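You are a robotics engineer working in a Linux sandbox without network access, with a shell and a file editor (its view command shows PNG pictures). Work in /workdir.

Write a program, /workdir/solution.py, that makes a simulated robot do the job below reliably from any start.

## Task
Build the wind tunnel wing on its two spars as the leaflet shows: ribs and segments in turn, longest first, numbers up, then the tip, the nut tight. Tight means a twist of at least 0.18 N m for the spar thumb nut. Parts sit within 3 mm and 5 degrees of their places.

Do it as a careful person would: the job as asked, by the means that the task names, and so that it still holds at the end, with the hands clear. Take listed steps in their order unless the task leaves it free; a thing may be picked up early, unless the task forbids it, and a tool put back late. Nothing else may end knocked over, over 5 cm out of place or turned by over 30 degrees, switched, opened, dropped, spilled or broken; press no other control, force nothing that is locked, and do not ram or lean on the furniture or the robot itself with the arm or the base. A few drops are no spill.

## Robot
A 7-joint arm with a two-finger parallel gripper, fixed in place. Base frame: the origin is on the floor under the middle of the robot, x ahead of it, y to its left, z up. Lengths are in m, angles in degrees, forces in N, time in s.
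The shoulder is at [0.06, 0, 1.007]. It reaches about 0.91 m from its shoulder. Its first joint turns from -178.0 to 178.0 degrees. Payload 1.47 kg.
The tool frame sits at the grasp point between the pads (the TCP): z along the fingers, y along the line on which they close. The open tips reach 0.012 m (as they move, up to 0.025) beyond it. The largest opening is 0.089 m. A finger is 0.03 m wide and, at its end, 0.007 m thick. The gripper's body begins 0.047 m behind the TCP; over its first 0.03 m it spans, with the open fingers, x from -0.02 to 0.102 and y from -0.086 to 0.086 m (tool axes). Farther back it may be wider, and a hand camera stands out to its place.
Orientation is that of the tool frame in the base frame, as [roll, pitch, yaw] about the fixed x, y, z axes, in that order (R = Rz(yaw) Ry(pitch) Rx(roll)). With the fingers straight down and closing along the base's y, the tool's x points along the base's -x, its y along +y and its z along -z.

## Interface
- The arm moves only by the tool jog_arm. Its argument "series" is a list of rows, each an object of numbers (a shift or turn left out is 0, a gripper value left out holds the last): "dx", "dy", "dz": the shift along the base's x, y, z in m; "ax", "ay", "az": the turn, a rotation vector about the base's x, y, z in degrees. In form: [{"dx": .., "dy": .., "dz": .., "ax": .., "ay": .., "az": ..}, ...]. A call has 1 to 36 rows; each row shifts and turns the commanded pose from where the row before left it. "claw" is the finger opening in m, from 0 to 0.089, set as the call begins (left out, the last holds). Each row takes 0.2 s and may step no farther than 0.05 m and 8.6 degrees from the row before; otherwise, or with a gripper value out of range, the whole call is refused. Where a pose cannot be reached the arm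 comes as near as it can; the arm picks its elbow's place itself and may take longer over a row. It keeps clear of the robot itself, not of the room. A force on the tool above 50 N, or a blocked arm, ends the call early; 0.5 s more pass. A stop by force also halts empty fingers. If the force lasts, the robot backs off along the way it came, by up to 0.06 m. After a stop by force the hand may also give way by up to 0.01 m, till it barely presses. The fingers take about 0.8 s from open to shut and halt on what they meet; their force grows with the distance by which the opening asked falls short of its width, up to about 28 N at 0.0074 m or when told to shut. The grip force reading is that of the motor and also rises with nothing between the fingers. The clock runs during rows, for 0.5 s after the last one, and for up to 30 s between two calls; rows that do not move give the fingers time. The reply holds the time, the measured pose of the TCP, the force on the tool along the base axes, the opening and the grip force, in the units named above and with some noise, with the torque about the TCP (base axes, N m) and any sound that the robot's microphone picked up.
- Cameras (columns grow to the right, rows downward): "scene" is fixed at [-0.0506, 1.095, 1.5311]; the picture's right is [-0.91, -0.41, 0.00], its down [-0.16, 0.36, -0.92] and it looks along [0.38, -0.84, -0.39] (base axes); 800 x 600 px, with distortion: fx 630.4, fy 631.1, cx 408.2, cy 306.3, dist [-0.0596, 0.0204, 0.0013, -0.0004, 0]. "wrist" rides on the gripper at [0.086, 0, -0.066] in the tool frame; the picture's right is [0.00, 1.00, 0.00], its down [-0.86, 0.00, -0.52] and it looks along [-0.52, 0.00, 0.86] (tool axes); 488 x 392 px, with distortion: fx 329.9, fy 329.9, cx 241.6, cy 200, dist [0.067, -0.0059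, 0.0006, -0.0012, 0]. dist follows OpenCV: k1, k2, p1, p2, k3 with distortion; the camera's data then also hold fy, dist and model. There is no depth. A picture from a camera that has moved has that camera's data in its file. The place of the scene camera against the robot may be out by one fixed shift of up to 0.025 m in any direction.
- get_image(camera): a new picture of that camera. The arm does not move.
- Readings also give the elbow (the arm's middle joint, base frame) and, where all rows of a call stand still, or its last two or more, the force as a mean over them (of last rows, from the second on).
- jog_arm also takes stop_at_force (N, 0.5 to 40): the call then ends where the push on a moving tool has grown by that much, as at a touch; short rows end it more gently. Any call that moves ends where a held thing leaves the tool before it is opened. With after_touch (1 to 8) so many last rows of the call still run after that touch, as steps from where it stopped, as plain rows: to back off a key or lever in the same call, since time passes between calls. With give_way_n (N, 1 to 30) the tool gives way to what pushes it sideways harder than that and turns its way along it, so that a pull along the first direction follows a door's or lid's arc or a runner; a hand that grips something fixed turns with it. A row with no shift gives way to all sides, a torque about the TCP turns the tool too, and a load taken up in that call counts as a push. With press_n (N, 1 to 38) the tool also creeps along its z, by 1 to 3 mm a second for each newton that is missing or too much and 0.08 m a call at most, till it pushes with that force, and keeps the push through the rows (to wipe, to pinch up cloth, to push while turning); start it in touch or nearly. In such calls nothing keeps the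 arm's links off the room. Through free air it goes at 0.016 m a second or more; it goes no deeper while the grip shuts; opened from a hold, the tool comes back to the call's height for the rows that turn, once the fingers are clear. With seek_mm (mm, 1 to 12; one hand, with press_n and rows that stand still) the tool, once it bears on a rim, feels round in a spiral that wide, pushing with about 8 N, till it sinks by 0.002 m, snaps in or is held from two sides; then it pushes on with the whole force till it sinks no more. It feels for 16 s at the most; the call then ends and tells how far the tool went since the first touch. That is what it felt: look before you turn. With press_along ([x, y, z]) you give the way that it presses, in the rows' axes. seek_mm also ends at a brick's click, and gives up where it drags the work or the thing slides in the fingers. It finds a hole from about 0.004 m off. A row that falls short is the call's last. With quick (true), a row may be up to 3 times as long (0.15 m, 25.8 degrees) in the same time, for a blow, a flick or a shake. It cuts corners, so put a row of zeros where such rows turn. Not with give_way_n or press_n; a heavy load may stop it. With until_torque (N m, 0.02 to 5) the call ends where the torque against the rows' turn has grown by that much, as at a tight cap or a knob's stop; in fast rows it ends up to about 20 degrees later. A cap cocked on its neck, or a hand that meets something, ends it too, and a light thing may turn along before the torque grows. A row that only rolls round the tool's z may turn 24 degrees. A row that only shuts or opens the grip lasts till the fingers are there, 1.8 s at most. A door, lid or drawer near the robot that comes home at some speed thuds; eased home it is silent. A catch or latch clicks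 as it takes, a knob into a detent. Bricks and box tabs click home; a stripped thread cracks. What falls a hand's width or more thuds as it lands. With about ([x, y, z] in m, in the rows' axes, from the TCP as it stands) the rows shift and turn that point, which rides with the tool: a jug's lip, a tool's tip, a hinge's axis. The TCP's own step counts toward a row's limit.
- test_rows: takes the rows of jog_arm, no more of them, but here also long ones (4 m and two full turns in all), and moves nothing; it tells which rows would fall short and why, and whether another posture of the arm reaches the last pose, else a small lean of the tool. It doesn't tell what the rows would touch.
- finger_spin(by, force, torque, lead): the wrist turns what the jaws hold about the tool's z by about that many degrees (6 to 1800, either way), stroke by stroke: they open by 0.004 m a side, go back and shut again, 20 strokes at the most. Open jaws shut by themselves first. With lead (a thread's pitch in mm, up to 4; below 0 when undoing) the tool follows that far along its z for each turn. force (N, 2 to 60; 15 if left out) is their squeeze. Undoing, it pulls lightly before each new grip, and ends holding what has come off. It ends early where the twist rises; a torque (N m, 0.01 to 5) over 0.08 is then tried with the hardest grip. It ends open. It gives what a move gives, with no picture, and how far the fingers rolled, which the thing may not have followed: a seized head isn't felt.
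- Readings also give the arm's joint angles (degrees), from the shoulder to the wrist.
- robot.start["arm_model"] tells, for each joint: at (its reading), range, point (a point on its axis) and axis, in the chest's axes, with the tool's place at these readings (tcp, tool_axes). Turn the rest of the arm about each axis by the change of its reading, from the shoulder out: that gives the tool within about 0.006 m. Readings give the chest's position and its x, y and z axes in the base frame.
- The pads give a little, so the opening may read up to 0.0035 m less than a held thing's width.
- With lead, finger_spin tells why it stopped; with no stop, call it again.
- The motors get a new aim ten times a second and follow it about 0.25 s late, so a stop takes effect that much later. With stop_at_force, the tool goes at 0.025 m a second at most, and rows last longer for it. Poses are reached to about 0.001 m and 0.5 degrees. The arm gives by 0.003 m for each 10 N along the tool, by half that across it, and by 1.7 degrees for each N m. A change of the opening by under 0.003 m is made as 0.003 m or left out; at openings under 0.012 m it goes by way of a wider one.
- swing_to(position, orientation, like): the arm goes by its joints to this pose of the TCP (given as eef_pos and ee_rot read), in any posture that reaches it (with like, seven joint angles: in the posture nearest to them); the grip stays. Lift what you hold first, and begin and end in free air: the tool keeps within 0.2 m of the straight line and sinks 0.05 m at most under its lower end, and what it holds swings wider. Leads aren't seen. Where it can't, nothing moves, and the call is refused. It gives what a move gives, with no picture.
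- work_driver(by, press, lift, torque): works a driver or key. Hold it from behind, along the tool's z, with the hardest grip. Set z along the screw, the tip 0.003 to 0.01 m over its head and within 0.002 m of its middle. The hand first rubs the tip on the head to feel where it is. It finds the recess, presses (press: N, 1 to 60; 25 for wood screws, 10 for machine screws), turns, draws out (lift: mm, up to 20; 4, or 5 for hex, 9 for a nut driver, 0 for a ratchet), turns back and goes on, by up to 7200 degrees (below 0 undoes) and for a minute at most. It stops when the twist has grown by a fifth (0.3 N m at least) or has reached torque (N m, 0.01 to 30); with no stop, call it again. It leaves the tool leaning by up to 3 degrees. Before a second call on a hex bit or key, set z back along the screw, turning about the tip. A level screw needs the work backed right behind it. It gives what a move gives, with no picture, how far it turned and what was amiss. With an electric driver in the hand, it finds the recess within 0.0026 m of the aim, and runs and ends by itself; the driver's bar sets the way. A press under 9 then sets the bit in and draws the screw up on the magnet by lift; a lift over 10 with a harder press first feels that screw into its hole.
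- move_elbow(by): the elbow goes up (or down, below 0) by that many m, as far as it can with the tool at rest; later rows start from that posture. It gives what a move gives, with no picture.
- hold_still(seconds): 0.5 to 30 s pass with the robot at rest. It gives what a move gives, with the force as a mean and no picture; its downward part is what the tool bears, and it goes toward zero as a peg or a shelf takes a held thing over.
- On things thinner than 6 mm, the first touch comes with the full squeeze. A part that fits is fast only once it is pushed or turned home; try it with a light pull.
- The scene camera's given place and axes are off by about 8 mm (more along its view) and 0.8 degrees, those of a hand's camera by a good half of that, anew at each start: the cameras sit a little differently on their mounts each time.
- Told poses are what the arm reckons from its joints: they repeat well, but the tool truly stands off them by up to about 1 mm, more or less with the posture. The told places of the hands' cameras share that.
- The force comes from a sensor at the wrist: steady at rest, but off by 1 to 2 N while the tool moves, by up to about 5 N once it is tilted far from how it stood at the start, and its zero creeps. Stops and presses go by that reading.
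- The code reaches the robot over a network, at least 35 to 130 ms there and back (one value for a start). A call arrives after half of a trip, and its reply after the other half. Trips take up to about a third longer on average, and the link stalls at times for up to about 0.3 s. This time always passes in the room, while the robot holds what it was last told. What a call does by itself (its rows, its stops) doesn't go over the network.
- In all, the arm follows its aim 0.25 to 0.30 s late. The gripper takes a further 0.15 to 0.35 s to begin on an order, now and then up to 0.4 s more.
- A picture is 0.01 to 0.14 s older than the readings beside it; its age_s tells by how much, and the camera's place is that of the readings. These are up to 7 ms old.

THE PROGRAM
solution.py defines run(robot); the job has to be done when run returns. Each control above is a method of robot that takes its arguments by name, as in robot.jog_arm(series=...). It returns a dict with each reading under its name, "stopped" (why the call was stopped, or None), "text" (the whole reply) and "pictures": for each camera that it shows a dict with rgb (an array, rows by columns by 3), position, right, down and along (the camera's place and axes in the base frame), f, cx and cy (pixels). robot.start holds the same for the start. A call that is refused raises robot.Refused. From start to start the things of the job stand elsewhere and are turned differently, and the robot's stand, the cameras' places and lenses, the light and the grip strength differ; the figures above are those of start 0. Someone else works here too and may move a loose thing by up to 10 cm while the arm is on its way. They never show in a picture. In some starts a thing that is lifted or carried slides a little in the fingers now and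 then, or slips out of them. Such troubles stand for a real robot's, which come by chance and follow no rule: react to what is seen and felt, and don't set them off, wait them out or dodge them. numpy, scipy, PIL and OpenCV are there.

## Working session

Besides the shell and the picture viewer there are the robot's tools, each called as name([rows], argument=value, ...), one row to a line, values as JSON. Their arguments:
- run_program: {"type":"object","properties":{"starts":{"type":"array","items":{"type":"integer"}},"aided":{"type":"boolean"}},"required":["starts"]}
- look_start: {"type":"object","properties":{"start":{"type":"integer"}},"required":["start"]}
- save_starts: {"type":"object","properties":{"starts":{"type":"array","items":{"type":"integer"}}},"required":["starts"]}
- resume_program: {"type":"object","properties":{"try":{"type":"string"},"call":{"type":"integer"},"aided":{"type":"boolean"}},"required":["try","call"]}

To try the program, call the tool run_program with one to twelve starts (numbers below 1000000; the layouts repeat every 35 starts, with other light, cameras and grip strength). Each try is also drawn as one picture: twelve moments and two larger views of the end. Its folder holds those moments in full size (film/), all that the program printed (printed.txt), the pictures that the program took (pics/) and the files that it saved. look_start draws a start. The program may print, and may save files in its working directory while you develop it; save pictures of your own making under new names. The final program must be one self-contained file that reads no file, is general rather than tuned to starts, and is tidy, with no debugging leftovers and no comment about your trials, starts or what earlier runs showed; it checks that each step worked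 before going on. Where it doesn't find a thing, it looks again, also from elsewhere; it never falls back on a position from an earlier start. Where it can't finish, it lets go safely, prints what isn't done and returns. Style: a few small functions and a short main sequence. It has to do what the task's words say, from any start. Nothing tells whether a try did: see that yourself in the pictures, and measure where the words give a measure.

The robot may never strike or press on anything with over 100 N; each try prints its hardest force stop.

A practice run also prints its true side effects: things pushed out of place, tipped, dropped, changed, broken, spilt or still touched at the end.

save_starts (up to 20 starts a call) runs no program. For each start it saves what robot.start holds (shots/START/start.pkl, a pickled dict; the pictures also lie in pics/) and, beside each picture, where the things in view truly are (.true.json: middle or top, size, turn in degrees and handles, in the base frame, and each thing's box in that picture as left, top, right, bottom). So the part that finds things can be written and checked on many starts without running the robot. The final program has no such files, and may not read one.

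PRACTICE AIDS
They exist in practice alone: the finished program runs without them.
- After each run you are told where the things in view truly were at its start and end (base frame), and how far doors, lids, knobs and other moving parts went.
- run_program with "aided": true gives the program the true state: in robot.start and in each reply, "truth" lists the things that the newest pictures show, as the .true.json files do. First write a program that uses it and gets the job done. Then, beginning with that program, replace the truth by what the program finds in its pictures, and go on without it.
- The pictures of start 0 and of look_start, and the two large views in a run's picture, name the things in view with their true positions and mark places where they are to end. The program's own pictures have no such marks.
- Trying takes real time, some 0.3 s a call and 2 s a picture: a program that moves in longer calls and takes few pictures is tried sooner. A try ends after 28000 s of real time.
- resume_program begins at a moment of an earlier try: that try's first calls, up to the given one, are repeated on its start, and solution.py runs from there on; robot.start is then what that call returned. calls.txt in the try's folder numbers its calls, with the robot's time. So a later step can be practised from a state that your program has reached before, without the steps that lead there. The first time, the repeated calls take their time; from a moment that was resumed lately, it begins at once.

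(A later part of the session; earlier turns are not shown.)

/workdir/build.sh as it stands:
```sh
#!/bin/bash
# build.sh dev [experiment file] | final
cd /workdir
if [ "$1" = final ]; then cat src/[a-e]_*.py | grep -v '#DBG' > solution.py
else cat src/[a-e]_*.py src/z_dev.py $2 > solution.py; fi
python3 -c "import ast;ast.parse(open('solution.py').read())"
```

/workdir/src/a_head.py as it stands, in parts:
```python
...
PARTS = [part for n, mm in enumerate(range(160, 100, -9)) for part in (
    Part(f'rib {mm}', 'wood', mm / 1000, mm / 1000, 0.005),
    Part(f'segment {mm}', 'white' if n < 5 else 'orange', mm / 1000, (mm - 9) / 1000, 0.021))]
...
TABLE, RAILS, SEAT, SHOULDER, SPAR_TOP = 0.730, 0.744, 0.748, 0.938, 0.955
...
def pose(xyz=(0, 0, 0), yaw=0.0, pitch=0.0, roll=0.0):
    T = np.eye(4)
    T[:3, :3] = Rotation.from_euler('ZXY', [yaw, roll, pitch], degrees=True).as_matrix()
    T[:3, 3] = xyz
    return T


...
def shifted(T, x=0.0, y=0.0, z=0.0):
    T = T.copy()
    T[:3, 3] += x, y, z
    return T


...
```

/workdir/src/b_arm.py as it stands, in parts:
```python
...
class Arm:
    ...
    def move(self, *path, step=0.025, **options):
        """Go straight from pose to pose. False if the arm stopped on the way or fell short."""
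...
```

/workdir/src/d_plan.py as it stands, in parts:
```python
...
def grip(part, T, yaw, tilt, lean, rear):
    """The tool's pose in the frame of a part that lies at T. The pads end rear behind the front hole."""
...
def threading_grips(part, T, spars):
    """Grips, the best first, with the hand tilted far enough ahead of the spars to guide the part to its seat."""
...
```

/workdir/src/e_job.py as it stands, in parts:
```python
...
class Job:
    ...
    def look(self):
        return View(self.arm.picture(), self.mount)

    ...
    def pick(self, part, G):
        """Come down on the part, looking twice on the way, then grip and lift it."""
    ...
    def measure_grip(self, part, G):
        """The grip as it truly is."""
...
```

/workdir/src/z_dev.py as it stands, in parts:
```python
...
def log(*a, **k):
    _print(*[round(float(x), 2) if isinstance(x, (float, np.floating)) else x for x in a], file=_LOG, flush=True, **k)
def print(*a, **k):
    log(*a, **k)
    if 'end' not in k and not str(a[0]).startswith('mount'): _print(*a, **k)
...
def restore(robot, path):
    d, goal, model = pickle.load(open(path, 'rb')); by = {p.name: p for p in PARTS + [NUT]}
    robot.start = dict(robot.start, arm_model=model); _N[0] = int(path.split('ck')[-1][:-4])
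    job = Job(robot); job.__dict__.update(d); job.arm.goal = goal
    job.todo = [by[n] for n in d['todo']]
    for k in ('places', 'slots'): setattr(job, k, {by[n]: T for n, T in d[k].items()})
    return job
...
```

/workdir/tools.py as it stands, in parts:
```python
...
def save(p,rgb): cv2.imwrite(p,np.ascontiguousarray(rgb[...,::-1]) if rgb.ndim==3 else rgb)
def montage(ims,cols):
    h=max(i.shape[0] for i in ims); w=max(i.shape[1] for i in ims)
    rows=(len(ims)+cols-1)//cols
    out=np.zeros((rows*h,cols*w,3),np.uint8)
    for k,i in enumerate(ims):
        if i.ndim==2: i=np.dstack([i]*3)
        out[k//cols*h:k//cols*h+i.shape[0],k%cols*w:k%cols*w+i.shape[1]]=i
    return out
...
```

```bash
cd /workdir; tail -n +31 runs/013_start2/log.txt | grep -v picture | grep -v ' hold ' | sed 's/np.float64//g' | cut -c1-330
```

```text
rib 106 0.95 [(0.61)]; rib 133 0.94 [(0.71)]; rib 124 0.94 [(0.7)]; rib 151 0.94 [(0.76)]; rib 115 0.93 [(0.74)]; rib 142 0.93 [(0.75)]; rib 160 0.92 [(0.77)]; mount [-0.39  1.48 -3.78  0.43  0.11  0.3 ] 0.95 26
rib 133 0.97 [(0.67)]; rib 106 0.97 [(0.64)]; rib 124 0.97 [(0.66)]; rib 151 0.97 [(0.73)]; rib 160 0.96 [(0.73)]; rib 142 0.96 [(0.72)]; rib 115 0.96 [(0.72)]; mount [-0.07  0.07  0.    0.01  0.01  0.  ] 0.95 26
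rib 133 0.97 [(0.8)]; segment 106 0.97 [(0.66)]; rib 106 0.97 [(0.64)]; rib 124 0.97 [(0.79)]; rib 151 0.97 [(0.84)]; segment 151 0.96 [(0.9)]; segment 133 0.96 [(0.91)]; rib 160 0.96 [(0.73)]; rib 142 0.96 [(0.82)]; segment 115 0.96 [(0.84)]; rib 115 0.96 [(0.72)]; segment 142 0.96 [(0.86)]; nut 0.95 []; tip 0.95 []; segment 12
  33 jog_ 2 t 72.1 [0.5613, -0.0314, 1.0025] F [-0.1, 0.2, 0.1] T [-0.02, -0.02, 0.01] op 0.09 0.0 q [17, 1, -15, 111, -13, 63, -83]  
  36 jog_ 2 t 74.5 [0.6061, -0.0311, 1.0029] F [0.0, -0.2, -0.1] T [0.01, -0.01, 0.02] op 0.09 0.0 q [16, 10, -16, 101, -10, 65, -85]  
  39 jog_ 2 t 76.6 [0.6514, -0.0311, 1.0027] F [0.1, 0.3, -0.1] T [-0.07, 0.0, -0.01] op 0.09 0.0 q [14, 20, -15, 88, -7, 68, -87]  
  42 jog_ 2 t 78.8 [0.6963, -0.0311, 1.0026] F [0.1, 0.0, 0.0] T [-0.01, 0.0, -0.01] op 0.09 0.0 q [11, 30, -14, 74, -5, 72, -89]  
spars [ 0.651  -0.0861  0.938 ] -90.11 [0.0003 0.0001] 0.9
CHECKPOINT 44
  45 jog_ 9 t 82.5 [0.6965, -0.0312, 1.0833] F [-0.2, 0.2, -0.3] T [-0.05, -0.04, 0.01] op 0.09 0.1 q [10, 33, -14, 56, -4, 87, -91]  
  46 swin 0 t 84.8 [0.4367, 0.1868, 1.0501] F [0.0, 0.2, -0.2] T [-0.03, -0.02, -0.02] op 0.09 0.0 q [31, -24, 0, 132, -11, 57, -144]  
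  47 jog_ 13 t 88.8 [0.4375, 0.1866, 0.8439] F [0.1, 0.1, -0.1] T [0.01, -0.01, 0.0] op 0.04 0.1 q [26, -5, 0, 151, -25, 19, -131]  
seen rib 160 [0.4564 0.1878 0.744 ] 0.23 0.92
  50 jog_ 3 t 92.7 [0.4368, 0.1879, 0.793] F [0.0, 0.0, -0.4] T [0.0, -0.02, 0.0] op 0.04 0.1 q [25, 5, -1, 150, -39, 11, -118]  
seen rib 160 [0.4571 0.1875 0.744 ] 0.25 0.87
  53 jog_ 2 t 95.8 [0.439, 0.1869, 0.7639] F [0.0, 0.0, -0.3] T [0.0, -0.03, 0.0] op 0.04 0.1 q [28, 11, -6, 148, -53, 7, -107]  
  54 jog_ 3 t 97.4 [0.4389, 0.1869, 0.764] F [-1.1, -0.5, 2.5] T [0.02, -0.07, 0.02] op 0.04 20.0 q [28, 11, -6, 148, -53, 7, -106]  
  56 jog_ 16 t 102.3 [0.4386, 0.1868, 1.0498] F [0.0, 0.2, -0.3] T [0.0, -0.02, -0.01] op 0.04 19.7 q [30, -23, 1, 131, -10, 57, -146]  
  57 jog_ 17 t 107.1 [0.6511, -0.0665, 1.0499] F [-0.1, 0.1, -0.4] T [-0.03, -0.02, 0.01] op 0.04 19.7 q [8, 24, -10, 74, -14, 82, -89]  
  58 jog_ 3 t 108.3 [0.651, -0.0669, 1.0004] F [-0.2, 0.1, -0.1] T [-0.03, -0.03, 0.02] op 0.04 19.7 q [8, 24, -10, 83, -15, 74, -87]  
held rib 160 [-1.5866  0.4748  0.1361] [ 0.207   0.0174 -0.4072] 0.94
  61 jog_ 1 t 110.3 [0.6507, -0.0686, 0.9868] F [0.0, 0.5, -0.5] T [-0.09, -0.01, 0.0] op 0.04 19.6 q [8, 24, -10, 84, -15, 72, -87]  
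  62 jog_ 1 t 111.2 [0.6506, -0.0695, 0.9814] F [0.1, 0.3, -0.3] T [-0.07, -0.01, 0.0] op 0.04 19.5 q [8, 24, -10, 85, -15, 71, -87]  
  63 jog_ 1 t 112.0 [0.6504, -0.0682, 0.9765] F [0.1, 0.1, -0.4] T [-0.04, 0.01, 0.01] op 0.04 19.9 q [8, 24, -10, 86, -15, 71, -87]  
hole [-0.1379  0.7013 18.9521] [ 0.0167 -0.0168  0.043 ]
  64 jog_ 5 t 113.6 [0.6502, -0.0694, 0.9676] F [-0.1, -0.1, -0.3] T [0.0, -0.01, 0.03] op 0.04 19.4 q [8, 24, -10, 87, -15, 70, -86]  
hole [-0.368  -0.4996 10.0521] [ 0.0167 -0.0168 -0.057 ]
  65 jog_ 4 t 115.0 [0.6514, -0.0686, 0.9607] F [-0.1, 0.2, -0.1] T [-0.04, -0.03, 0.02] op 0.04 19.9 q [8, 25, -10, 87, -15, 69, -86]  
hole [0.8738 0.3009 3.1528] [ 0.0172 -0.1119 -0.026 ]
  66 jog_ 5 t 116.6 [0.6504, -0.0692, 0.952] F [2.4, 0.0, 0.4] T [-0.03, -0.07, 0.06] op 0.04 19.4 q [7, 25, -10, 88, -15, 68, -86]  
  67 jog_ 21 t 121.5 [0.6511, -0.0683, 0.8638] F [0.2, 0.2, 1.1] T [-0.06, 0.0, 0.04] op 0.04 19.7 q [7, 30, -9, 96, -17, 55, -82] stopped in row 13: the force on the tool changed by as much as was asked; the commanded pose now lies on the row's line, as far along as the tool got {'stopped in row 13': "the force on the tool chan
  68 jog_ 3 t 123.1 [0.6503, -0.0688, 0.8641] F [-0.5, 0.7, 0.3] T [-0.11, -0.06, 0.02] op 0.05 0.0 q [7, 30, -9, 95, -16, 56, -82]  
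  70 jog_ 3 t 125.4 [0.6495, -0.0685, 0.9234] F [-0.2, 0.1, -0.2] T [-0.05, -0.04, 0.02] op 0.05 0.1 q [7, 26, -9, 91, -16, 64, -84]  
seated rib 160 [-0.4195  0.2086  0.504 ] [-0.2175 -0.0291  0.6931] 0.67
CHECKPOINT 72
  73 jog_ 8 t 128.8 [0.65, -0.0685, 1.0496] F [0.0, -0.1, -0.6] T [-0.01, 0.0, 0.02] op 0.05 0.1 q [7, 24, -8, 74, -15, 82, -89]  
  74 swin 0 t 132.4 [0.3862, -0.1915, 1.0502] F [-0.2, 0.2, -0.1] T [-0.03, -0.02, -0.01] op 0.05 0.0 q [-35, -12, -4, 115, 14, 87, 52]  
  75 jog_ 13 t 135.6 [0.3866, -0.1914, 0.8387] F [0.1, -0.1, -0.1] T [0.01, 0.02, 0.0] op 0.05 0.0 q [-33, 2, -4, 137, 19, 53, 43]  
seen segment 160 [ 0.3873 -0.1721  0.73  ] 86.17 0.9
  78 jog_ 2 t 139.6 [0.3858, -0.1905, 0.7893] F [0.4, 0.1, -0.2] T [-0.02, 0.06, 0.02] op 0.05 0.0 q [-33, 8, -4, 139, 22, 45, 40]  
seen segment 160 [ 0.3872 -0.1716  0.73  ] 86.17 0.86
  81 jog_ 2 t 142.6 [0.3865, -0.1908, 0.7592] F [0.3, -0.3, -0.2] T [0.05, 0.05, 0.02] op 0.05 0.1 q [-38, 14, 1, 139, 24, 40, 38]  
  82 jog_ 3 t 144.2 [0.3864, -0.1907, 0.7592] F [0.2, -0.5, 0.2] T [0.03, 0.04, 0.02] op 0.03 19.8 q [-38, 14, 1, 139, 24, 40, 38]  
  84 jog_ 16 t 149.1 [0.3856, -0.1907, 1.0493] F [0.1, 0.0, -0.6] T [0.0, 0.03, 0.01] op 0.03 19.7 q [-37, -12, -2, 116, 14, 87, 53]  
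  85 jog_ 25 t 154.8 [0.6508, -0.0655, 1.0493] F [-0.7, -0.4, -0.7] T [0.06, -0.09, 0.04] op 0.03 20.0 q [-18, 25, 26, 74, -29, 86, -81]  
  86 jog_ 2 t 156.0 [0.6515, -0.0661, 1.0087] F [0.0, -0.1, -0.3] T [0.0, -0.01, 0.02] op 0.03 20.4 q [-19, 26, 25, 80, -29, 80, -79]  
held segment 160 [-0.6619 -0.0486  0.7694] [0.239  0.3437 0.0416] 0.84
  89 jog_ 1 t 158.0 [0.6512, -0.0676, 0.9955] F [0.1, 0.0, -0.3] T [-0.01, 0.01, 0.01] op 0.03 19.6 q [-18, 26, 25, 82, -30, 78, -78]  
  90 jog_ 1 t 158.8 [0.6512, -0.0678, 0.9903] F [-0.1, -0.1, -0.3] T [0.02, -0.02, 0.01] op 0.03 19.9 q [-19, 26, 25, 82, -30, 77, -78]  
  91 jog_ 1 t 159.6 [0.6514, -0.068, 0.9869] F [-0.3, -0.3, -0.2] T [0.04, -0.06, 0.03] op 0.03 19.3 q [-19, 26, 25, 83, -30, 77, -78]  
hole [ 0.188  -0.274  20.5608] [-0.1565 -0.049   0.0916]
  92 jog_ 6 t 161.4 [0.6516, -0.0678, 0.9753] F [-0.2, -0.1, -0.5] T [0.0, -0.03, 0.02] op 0.03 19.9 q [-19, 26, 25, 84, -30, 76, -77]  
hole [0.2673 0.0757 8.8653] [ 0.1437  0.0455 -0.1399]
  93 jog_ 3 t 162.6 [0.6506, -0.0683, 0.9696] F [-0.2, -0.4, -0.4] T [0.05, -0.03, 0.02] op 0.03 19.7 q [-19, 26, 25, 85, -30, 75, -77]  
hole [-0.7327 -0.4243  3.1653] [ 0.1437  0.0455 -0.1399]
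  94 jog_ 5 t 164.2 [0.6516, -0.0676, 0.9606] F [-0.1, -0.3, -0.2] T [0.05, -0.01, 0.02] op 0.03 19.4 q [-19, 27, 24, 86, -30, 74, -77]  
  95 jog_ 21 t 169.3 [0.6516, -0.0672, 0.8633] F [-0.3, -1.8, 0.8] T [-0.02, -0.02, 0.01] op 0.03 19.9 q [-18, 32, 22, 94, -34, 62, -71] stopped in row 13: the force on the tool changed by as much as was asked; the commanded pose now lies on the row's line, as far along as the tool got {'stopped in row 13': "the force on the too
  96 jog_ 3 t 170.9 [0.6515, -0.0662, 0.863] F [-0.1, 0.0, -0.2] T [-0.03, -0.02, 0.01] op 0.05 0.1 q [-18, 32, 22, 94, -34, 62, -71]  
  98 jog_ 3 t 173.2 [0.6512, -0.0663, 0.923] F [-0.1, 0.1, -0.4] T [-0.05, -0.02, 0.01] op 0.05 0.1 q [-18, 28, 23, 90, -31, 68, -74]  
seated segment 160 [-0.0562  0.0615  1.7481] [-0.086   0.2102  0.449 ] 0.61
CHECKPOINT 100
  101 jog_ 8 t 176.6 [0.6511, -0.066, 1.049] F [-0.4, -0.1, -0.3] T [-0.02, -0.05, 0.03] op 0.05 0.0 q [-16, 26, 23, 73, -28, 86, -82]  
  102 swin 0 t 178.6 [0.4382, 0.3059, 1.0501] F [0.2, 0.0, -0.1] T [0.01, 0.0, 0.0] op 0.05 0.1 q [42, -9, 2, 118, -14, 59, -130]  
  103 jog_ 13 t 182.1 [0.4384, 0.3054, 0.8448] F [0.1, 0.0, -0.1] T [-0.01, 0.0, -0.01] op 0.04 0.0 q [40, 7, 2, 135, -27, 27, -116]  
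seen rib 151 [0.4579 0.3053 0.744 ] 0.24 0.93
  106 jog_ 3 t 185.8 [0.4387, 0.3056, 0.7949] F [-0.2, 0.0, -0.1] T [0.01, -0.04, -0.01] op 0.04 0.1 q [41, 14, -1, 135, -35, 20, -109]  
seen rib 151 [0.458  0.3053 0.744 ] 0.25 0.93
  109 jog_ 2 t 188.9 [0.4391, 0.3049, 0.7646] F [0.1, 0.2, -0.2] T [-0.03, -0.03, -0.02] op 0.04 0.0 q [42, 19, -3, 134, -40, 16, -104]  
  110 jog_ 3 t 190.7 [0.4392, 0.3051, 0.7645] F [-0.2, -0.4, 2.1] T [-0.02, -0.05, 0.0] op 0.03 19.9 q [42, 19, -4, 134, -40, 16, -103]  
  112 jog_ 16 t 195.0 [0.4388, 0.3054, 1.0064] F [0.0, -0.3, 0.0] T [0.04, -0.03, -0.01] op 0.0 15.7 q [38, -7, 6, 123, -15, 52, -129] stopped in row 14: the held thing left the tool; the commanded pose is now the measured one {'heard': 'thud', 'stopped in row 14': 'the held thing left the tool; the commanded pose is now the mea
Traceback (most recent call last):
  File "solution.py", line 767, in run
    (globals().get('experiment') or _run)(Spy(robot))
    ~~~~~~~~~~~~~~~~~~~~~~~~~~~~~~~~~~~~~^^^^^^^^^^^^
  File "solution.py", line 776, in experiment
    job.fit_on(part)
    ~~~~~~~~~~^^^^^^
  File "solution.py", line 713, in fit_on
    self.thread(part, self.fetch(part))
                      ~~~~~~~~~~^^^^^^
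  File "solution.py", line 661, in fetch
    self.pick(part, G)
    ~~~~~~~~~^^^^^^^^^
  File "solution.py", line 627, in pick
    raise Failed('the grip did not hold')
<run_path>.Failed: the grip did not hold
```

View /workdir/runs/013_start2/film.png

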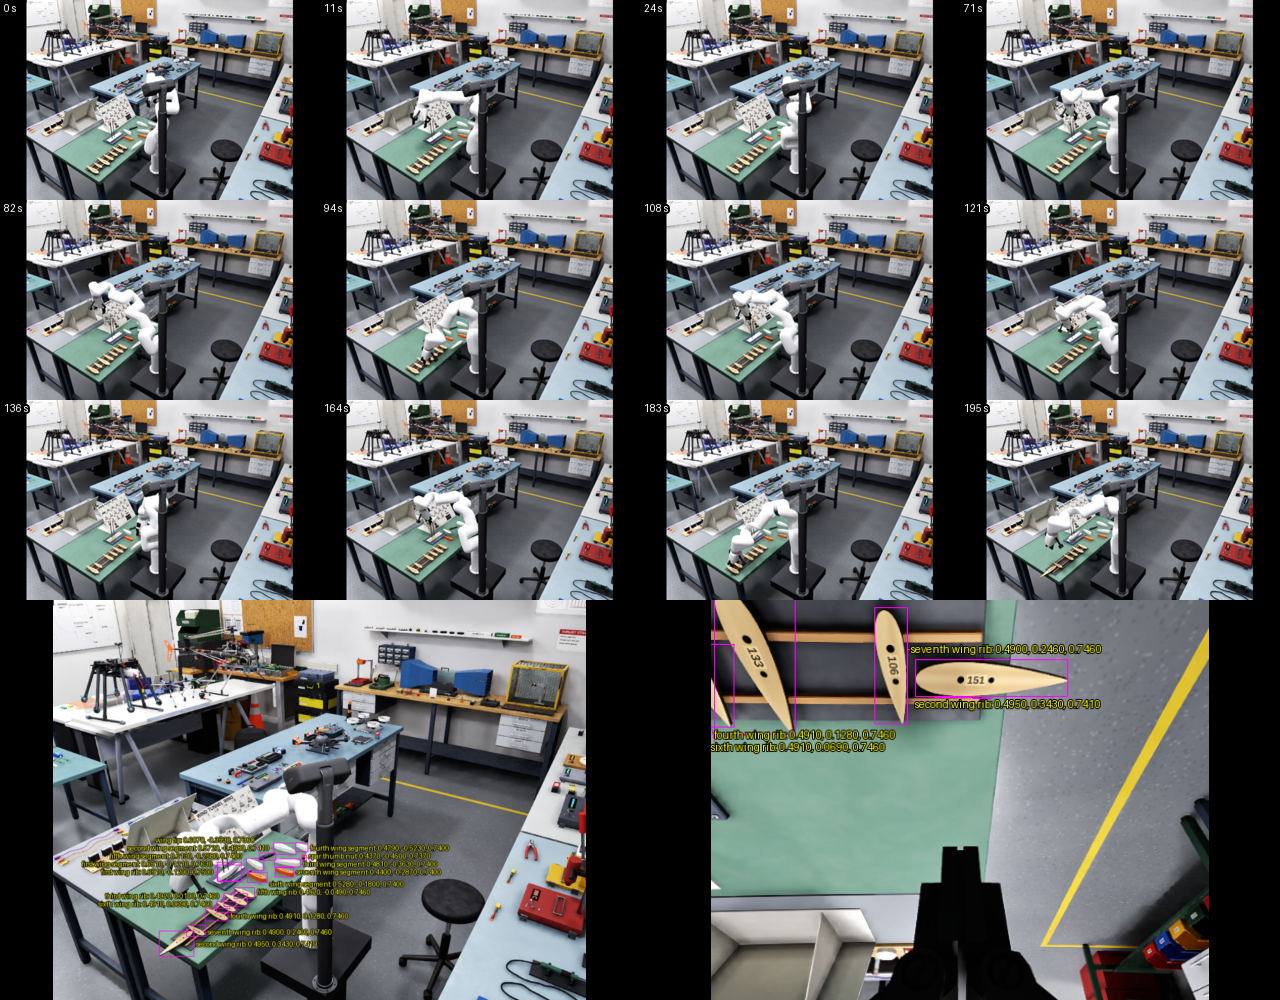

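```bash
cd /workdir && cat > tmp/exp.py <<'E'
def experiment(robot):
    job = restore(robot, '/workdir/runs/013_start2/ck100.pkl'); arm = job.arm; arm.goal = arm.pose
    part = PARTS[2]; G = threading_grips(part, job.places[part], job.spars)[0]
    for i in range(8):
        G2 = job.measure_grip(part, G)
        if not arm.move(shifted(arm.goal, z=0.035)): break
    job.look()
E
./build.sh dev tmp/exp.py
```

```text
(no output)
```

resume_program(try="013_start2", call=111)

```text
start 2: the program ran to its end; ended at 206 s after 20 calls; force stops 0; side effects: none; picture: runs/014_start2/film.png
truly, at the start (base frame, m): first wing rib middle [0.491, 0.188, 0.746], turned 0.0 degrees; first wing segment middle [0.39, -0.137, 0.74], turned 86.0 degrees; second wing rib middle [0.49, 0.306, 0.746], turned 0.0 degrees; second wing segment middle [0.572, -0.458, 0.741], turned -179.0 degrees; third wing rib middle [0.492, 0.011, 0.746], turned 0.0 degrees; third wing segment middle [0.481, -0.363, 0.74], turned 21.0 degrees; fourth wing rib middle [0.491, 0.129, 0.746], turned 0.0 degrees; fourth wing segment middle [0.479, -0.523, 0.74], turned 1.0 degrees; fifth wing rib middle [0.492, -0.048, 0.746], turned 0.0 degrees; fifth wing segment middle [0.613, -0.258, 0.74], turned -6.0 degrees; sixth wing rib middle [0.491, 0.07, 0.746], turned 0.0 degrees; sixth wing segment middle [0.528, -0.18, 0.74], turned 5.0 degrees; seventh wing rib middle [0.49, 0.247, 0.746], turned 0.0 degrees; seventh wing segment middle [0.44, -0.287, 0.74], turned 10.0 degrees; wing tip middle [0.607, -0.353, 0.736], turned -117.0 degrees; spar thumb nut middle [0.437, -0.45, 0.737], turned 65.0 degrees
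truly, at the end (base frame, m): first wing rib middle [0.651, -0.12, 0.75], turned -89.0 degrees; first wing segment middle [0.651, -0.121, 0.763], turned -90.0 degrees; second wing rib middle [0.467, 0.33, 0.746], turned 28.0 degrees; second wing segment middle [0.572, -0.458, 0.741], turned -179.0 degrees; third wing rib middle [0.492, 0.01, 0.746], turned 0.0 degrees; third wing segment middle [0.481, -0.363, 0.74], turned 21.0 degrees; fourth wing rib middle [0.491, 0.128, 0.746], turned 0.0 degrees; fourth wing segment middle [0.479, -0.523, 0.74], turned 1.0 degrees; fifth wing rib middle [0.492, -0.049, 0.746], turned 0.0 degrees; fifth wing segment middle [0.613, -0.258, 0.74], turned -6.0 degrees; sixth wing rib middle [0.491, 0.069, 0.746], turned 0.0 degrees; sixth wing segment middle [0.528, -0.18, 0.74], turned 5.0 degrees; seventh wing rib middle [0.49, 0.246, 0.746], turned 0.0 degrees; seventh wing segment middle [0.44, -0.287, 0.74], turned 10.0 degrees; wing tip middle [0.607, -0.353, 0.736], turned -117.0 degrees; spar thumb nut middle [0.437, -0.45, 0.737], turned 65.0 degrees
```

```bash
cd /workdir && grep -v picture runs/014_start2/log.txt | grep -v ' hold ' | sed 's/np.float64//g' | cut -c1-230; python3 -c "
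from tools import *
ims=[cv2.imread(f)[...,::-1] for f in sorted(glob.glob('runs/014_start2/pics/*wrist.png'))]
save('tmp/m.png',montage(ims,4))"
```

```text
held rib 151 [-0.9139  0.4019  0.6568] [-0.0197  0.031  -0.1645] 0.95
  103 jog_ 2 t 194.0 [0.4389, 0.3044, 0.7985] F [-0.1, 0.1, -0.5] T [0.0, -0.05, -0.01] op 0.03 20.1 q [40, 14, 0, 135, -35, 20, -109]  
held rib 151 [-1.0103  0.4951  0.6495] [-0.0435  0.0036 -0.2028] 0.96
  106 jog_ 2 t 196.3 [0.4385, 0.3053, 0.8348] F [0.2, 0.0, -0.3] T [0.01, 0.02, -0.01] op 0.03 19.7 q [38, 8, 3, 135, -29, 25, -114]  
held rib 151 [-0.9726  0.2673  0.3328] [ 0.0154 -0.0021 -0.2307] 0.96
  109 jog_ 2 t 198.5 [0.4386, 0.3046, 0.8691] F [0.2, 0.1, 0.0] T [-0.01, 0.01, -0.01] op 0.03 20.0 q [37, 4, 4, 134, -24, 30, -119]  
held rib 151 [-0.86    0.7936  0.668 ] [-0.0704 -0.0005 -0.2022] 0.96
  112 jog_ 2 t 200.7 [0.439, 0.3049, 0.9045] F [0.2, -0.1, -0.2] T [0.01, 0.0, 0.0] op 0.03 19.8 q [37, 0, 5, 133, -20, 36, -123]  
held rib 151 [-0.5142  0.6512  0.5334] [-0.0133 -0.0246 -0.2268] 0.95
  115 jog_ 2 t 202.9 [0.439, 0.3054, 0.9393] F [-0.1, 0.3, -0.3] T [-0.04, -0.05, -0.02] op 0.03 20.4 q [38, -3, 5, 130, -18, 41, -125]  
held rib 151 [-0.8795  0.2754  0.5594] [-0.0422  0.009  -0.2123] 0.95
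  118 jog_ 2 t 205.1 [0.439, 0.3051, 0.9746] F [0.2, 0.0, -0.3] T [0.0, 0.0, -0.01] op 0.0 14.9 q [38, -6, 5, 127, -16, 47, -128] stopped in row 2: the held thing left the tool; the commanded pose is now the measured one {'heard':
```

View /workdir/tmp/m.png

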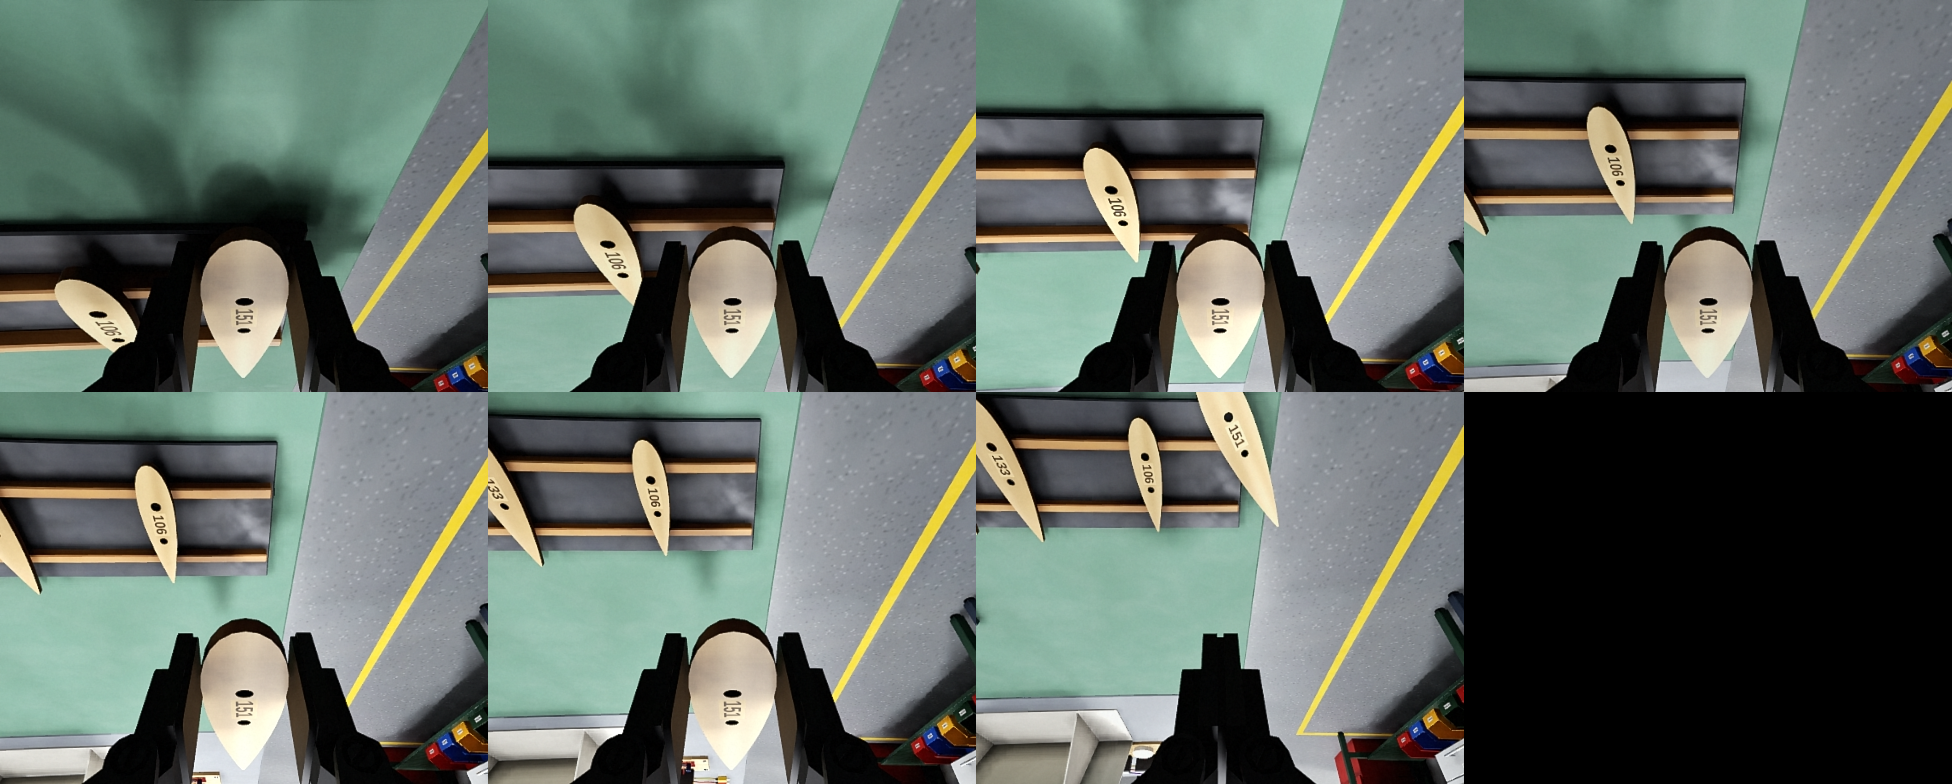

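```bash
cd /workdir && cat > tmp/exp.py <<'E'
def experiment(robot):
    job = restore(robot, '/workdir/runs/013_start2/ck100.pkl'); arm = job.arm
    part = PARTS[2]; T = job.places[part]
    G = shifted(grip(part, pose((0,0,TABLE)), 0, 6, 0, 0.22*part.chord-0.026+0.002+0.031), z=-0.009)
    try: job.pick(part, G)
    except Failed as e: print(e)
    job.measure_grip(part, G)
    for i in range(3):
        arm.move(shifted(arm.goal, y=-0.1)); job.measure_grip(part, G)
E
./build.sh dev tmp/exp.py
```

```text
(no output)
```

resume_program(try="013_start2", call=100)

```text
start 2: the program ran to its end; ended at 206 s after 23 calls; force stops 0; side effects: wing rib2 is still touched; picture: runs/015_start2/film.png
truly, at the start (base frame, m): first wing rib middle [0.491, 0.188, 0.746], turned 0.0 degrees; first wing segment middle [0.39, -0.137, 0.74], turned 86.0 degrees; second wing rib middle [0.49, 0.306, 0.746], turned 0.0 degrees; second wing segment middle [0.572, -0.458, 0.741], turned -179.0 degrees; third wing rib middle [0.492, 0.011, 0.746], turned 0.0 degrees; third wing segment middle [0.481, -0.363, 0.74], turned 21.0 degrees; fourth wing rib middle [0.491, 0.129, 0.746], turned 0.0 degrees; fourth wing segment middle [0.479, -0.523, 0.74], turned 1.0 degrees; fifth wing rib middle [0.492, -0.048, 0.746], turned 0.0 degrees; fifth wing segment middle [0.613, -0.258, 0.74], turned -6.0 degrees; sixth wing rib middle [0.491, 0.07, 0.746], turned 0.0 degrees; sixth wing segment middle [0.528, -0.18, 0.74], turned 5.0 degrees; seventh wing rib middle [0.49, 0.247, 0.746], turned 0.0 degrees; seventh wing segment middle [0.44, -0.287, 0.74], turned 10.0 degrees; wing tip middle [0.607, -0.353, 0.736], turned -117.0 degrees; spar thumb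 nut middle [0.437, -0.45, 0.737], turned 65.0 degrees
truly, at the end (base frame, m): first wing rib middle [0.651, -0.12, 0.75], turned -89.0 degrees; first wing segment middle [0.651, -0.121, 0.763], turned -90.0 degrees; second wing rib middle [0.486, 0.006, 1.035], turned 0.0 degrees; second wing segment middle [0.572, -0.458, 0.741], turned -179.0 degrees; third wing rib middle [0.492, 0.008, 0.746], turned 0.0 degrees; third wing segment middle [0.481, -0.363, 0.74], turned 21.0 degrees; fourth wing rib middle [0.491, 0.126, 0.746], turned 0.0 degrees; fourth wing segment middle [0.479, -0.523, 0.74], turned 1.0 degrees; fifth wing rib middle [0.492, -0.051, 0.746], turned 0.0 degrees; fifth wing segment middle [0.613, -0.258, 0.74], turned -6.0 degrees; sixth wing rib middle [0.492, 0.067, 0.746], turned 0.0 degrees; sixth wing segment middle [0.528, -0.18, 0.74], turned 5.0 degrees; seventh wing rib middle [0.49, 0.244, 0.746], turned 0.0 degrees; seventh wing segment middle [0.44, -0.287, 0.74], turned 10.0 degrees; wing tip middle [0.607, -0.353, 0.736], turned -117.0 degrees; spar thumb nut middle [0.437, -0.45, 0.737], turned 65.0 degrees
```

```bash
cd /workdir && cat > lg.sh <<'E'
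#!/bin/bash
grep -v 'picture$' /workdir/runs/$1/log.txt | grep -v ' hold ' | sed "s/np.float64//g; s/; the commanded pose[^{]*//; s/'stopped in row.*//; s/the force on the tool changed by as much as was asked/FORCE/" | cut -c1-${2:-200}
E
chmod +x lg.sh; ./lg.sh 015_start2; python3 -c "
from tools import *
ims=[cv2.imread(f)[...,::-1] for f in sorted(glob.glob('runs/015_start2/pics/*wrist.png'))]
save('tmp/m.png',montage(ims[1:5],4))"
```

```text
  101 jog_ 8 t 176.6 [0.6513, -0.0658, 1.0494] F [-0.2, 0.1, -0.3] T [-0.03, -0.03, 0.01] op 0.05 0.2 q [-16, 26, 23, 73, -28, 86, -82]  
  102 swin 0 t 179.4 [0.4798, 0.3054, 1.0499] F [0.2, -0.2, -0.2] T [0.04, 0.01, 0.0] op 0.05 0.0 q [36, 4, 2, 100, -4, 71, -141]  
  103 jog_ 13 t 182.8 [0.4799, 0.3053, 0.8417] F [0.2, -0.1, 0.1] T [0.01, 0.02, 0.01] op 0.04 0.0 q [34, 16, 3, 120, -7, 39, -138]  
seen rib 151 [0.4576 0.3053 0.744 ] 0.25 0.94
  106 jog_ 2 t 186.6 [0.4803, 0.3054, 0.7913] F [0.2, 0.2, 0.0] T [-0.03, 0.02, 0.0] op 0.04 0.1 q [36, 22, 1, 122, -7, 32, -138]  
seen rib 151 [0.4578 0.3055 0.744 ] 0.24 0.87
  109 jog_ 2 t 189.6 [0.4807, 0.3053, 0.7609] F [0.2, -0.2, -0.1] T [0.04, 0.04, 0.01] op 0.04 0.1 q [36, 26, 0, 122, -8, 28, -136]  
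  110 jog_ 3 t 191.4 [0.4806, 0.3055, 0.7614] F [-0.1, 1.0, 0.8] T [0.04, 0.0, 0.0] op 0.03 20.0 q [36, 26, 0, 122, -8, 28, -136]  
  112 jog_ 16 t 196.4 [0.4808, 0.3049, 1.05] F [-0.1, 0.0, -0.5] T [-0.01, -0.02, -0.01] op 0.03 20.1 q [33, 4, 4, 100, -4, 72, -141]  
held rib 151 [-4.7767  0.1959  0.4648] [-0.1919  0.6844  0.0859] 0.79
  115 jog_ 5 t 199.2 [0.4806, 0.205, 1.05] F [0.2, -0.2, -0.6] T [0.02, 0.02, 0.0] op 0.03 19.8 q [28, -7, -1, 112, -3, 70, -152]  
held rib 151 [-4.8787  0.31    0.6729] [-0.1493  0.6731  0.1151] 0.78
  118 jog_ 5 t 202.0 [0.4805, 0.1057, 1.0492] F [0.1, 0.1, -0.6] T [-0.01, 0.0, 0.0] op 0.03 19.6 q [26, -14, -10, 119, -5, 69, -162]  
held rib 151 [-5.1792  0.279   1.0618] [-0.0483  0.6655  0.0854] 0.78
  121 jog_ 5 t 204.9 [0.4805, 0.0056, 1.0507] F [0.2, 0.0, -0.3] T [-0.02, 0.01, 0.0] op 0.03 19.9 q [22, -17, -18, 121, -6, 69, -174]  
held rib 151 [-5.089  -0.0356  0.7352] [-0.1921  0.6487  0.1042] 0.79
```

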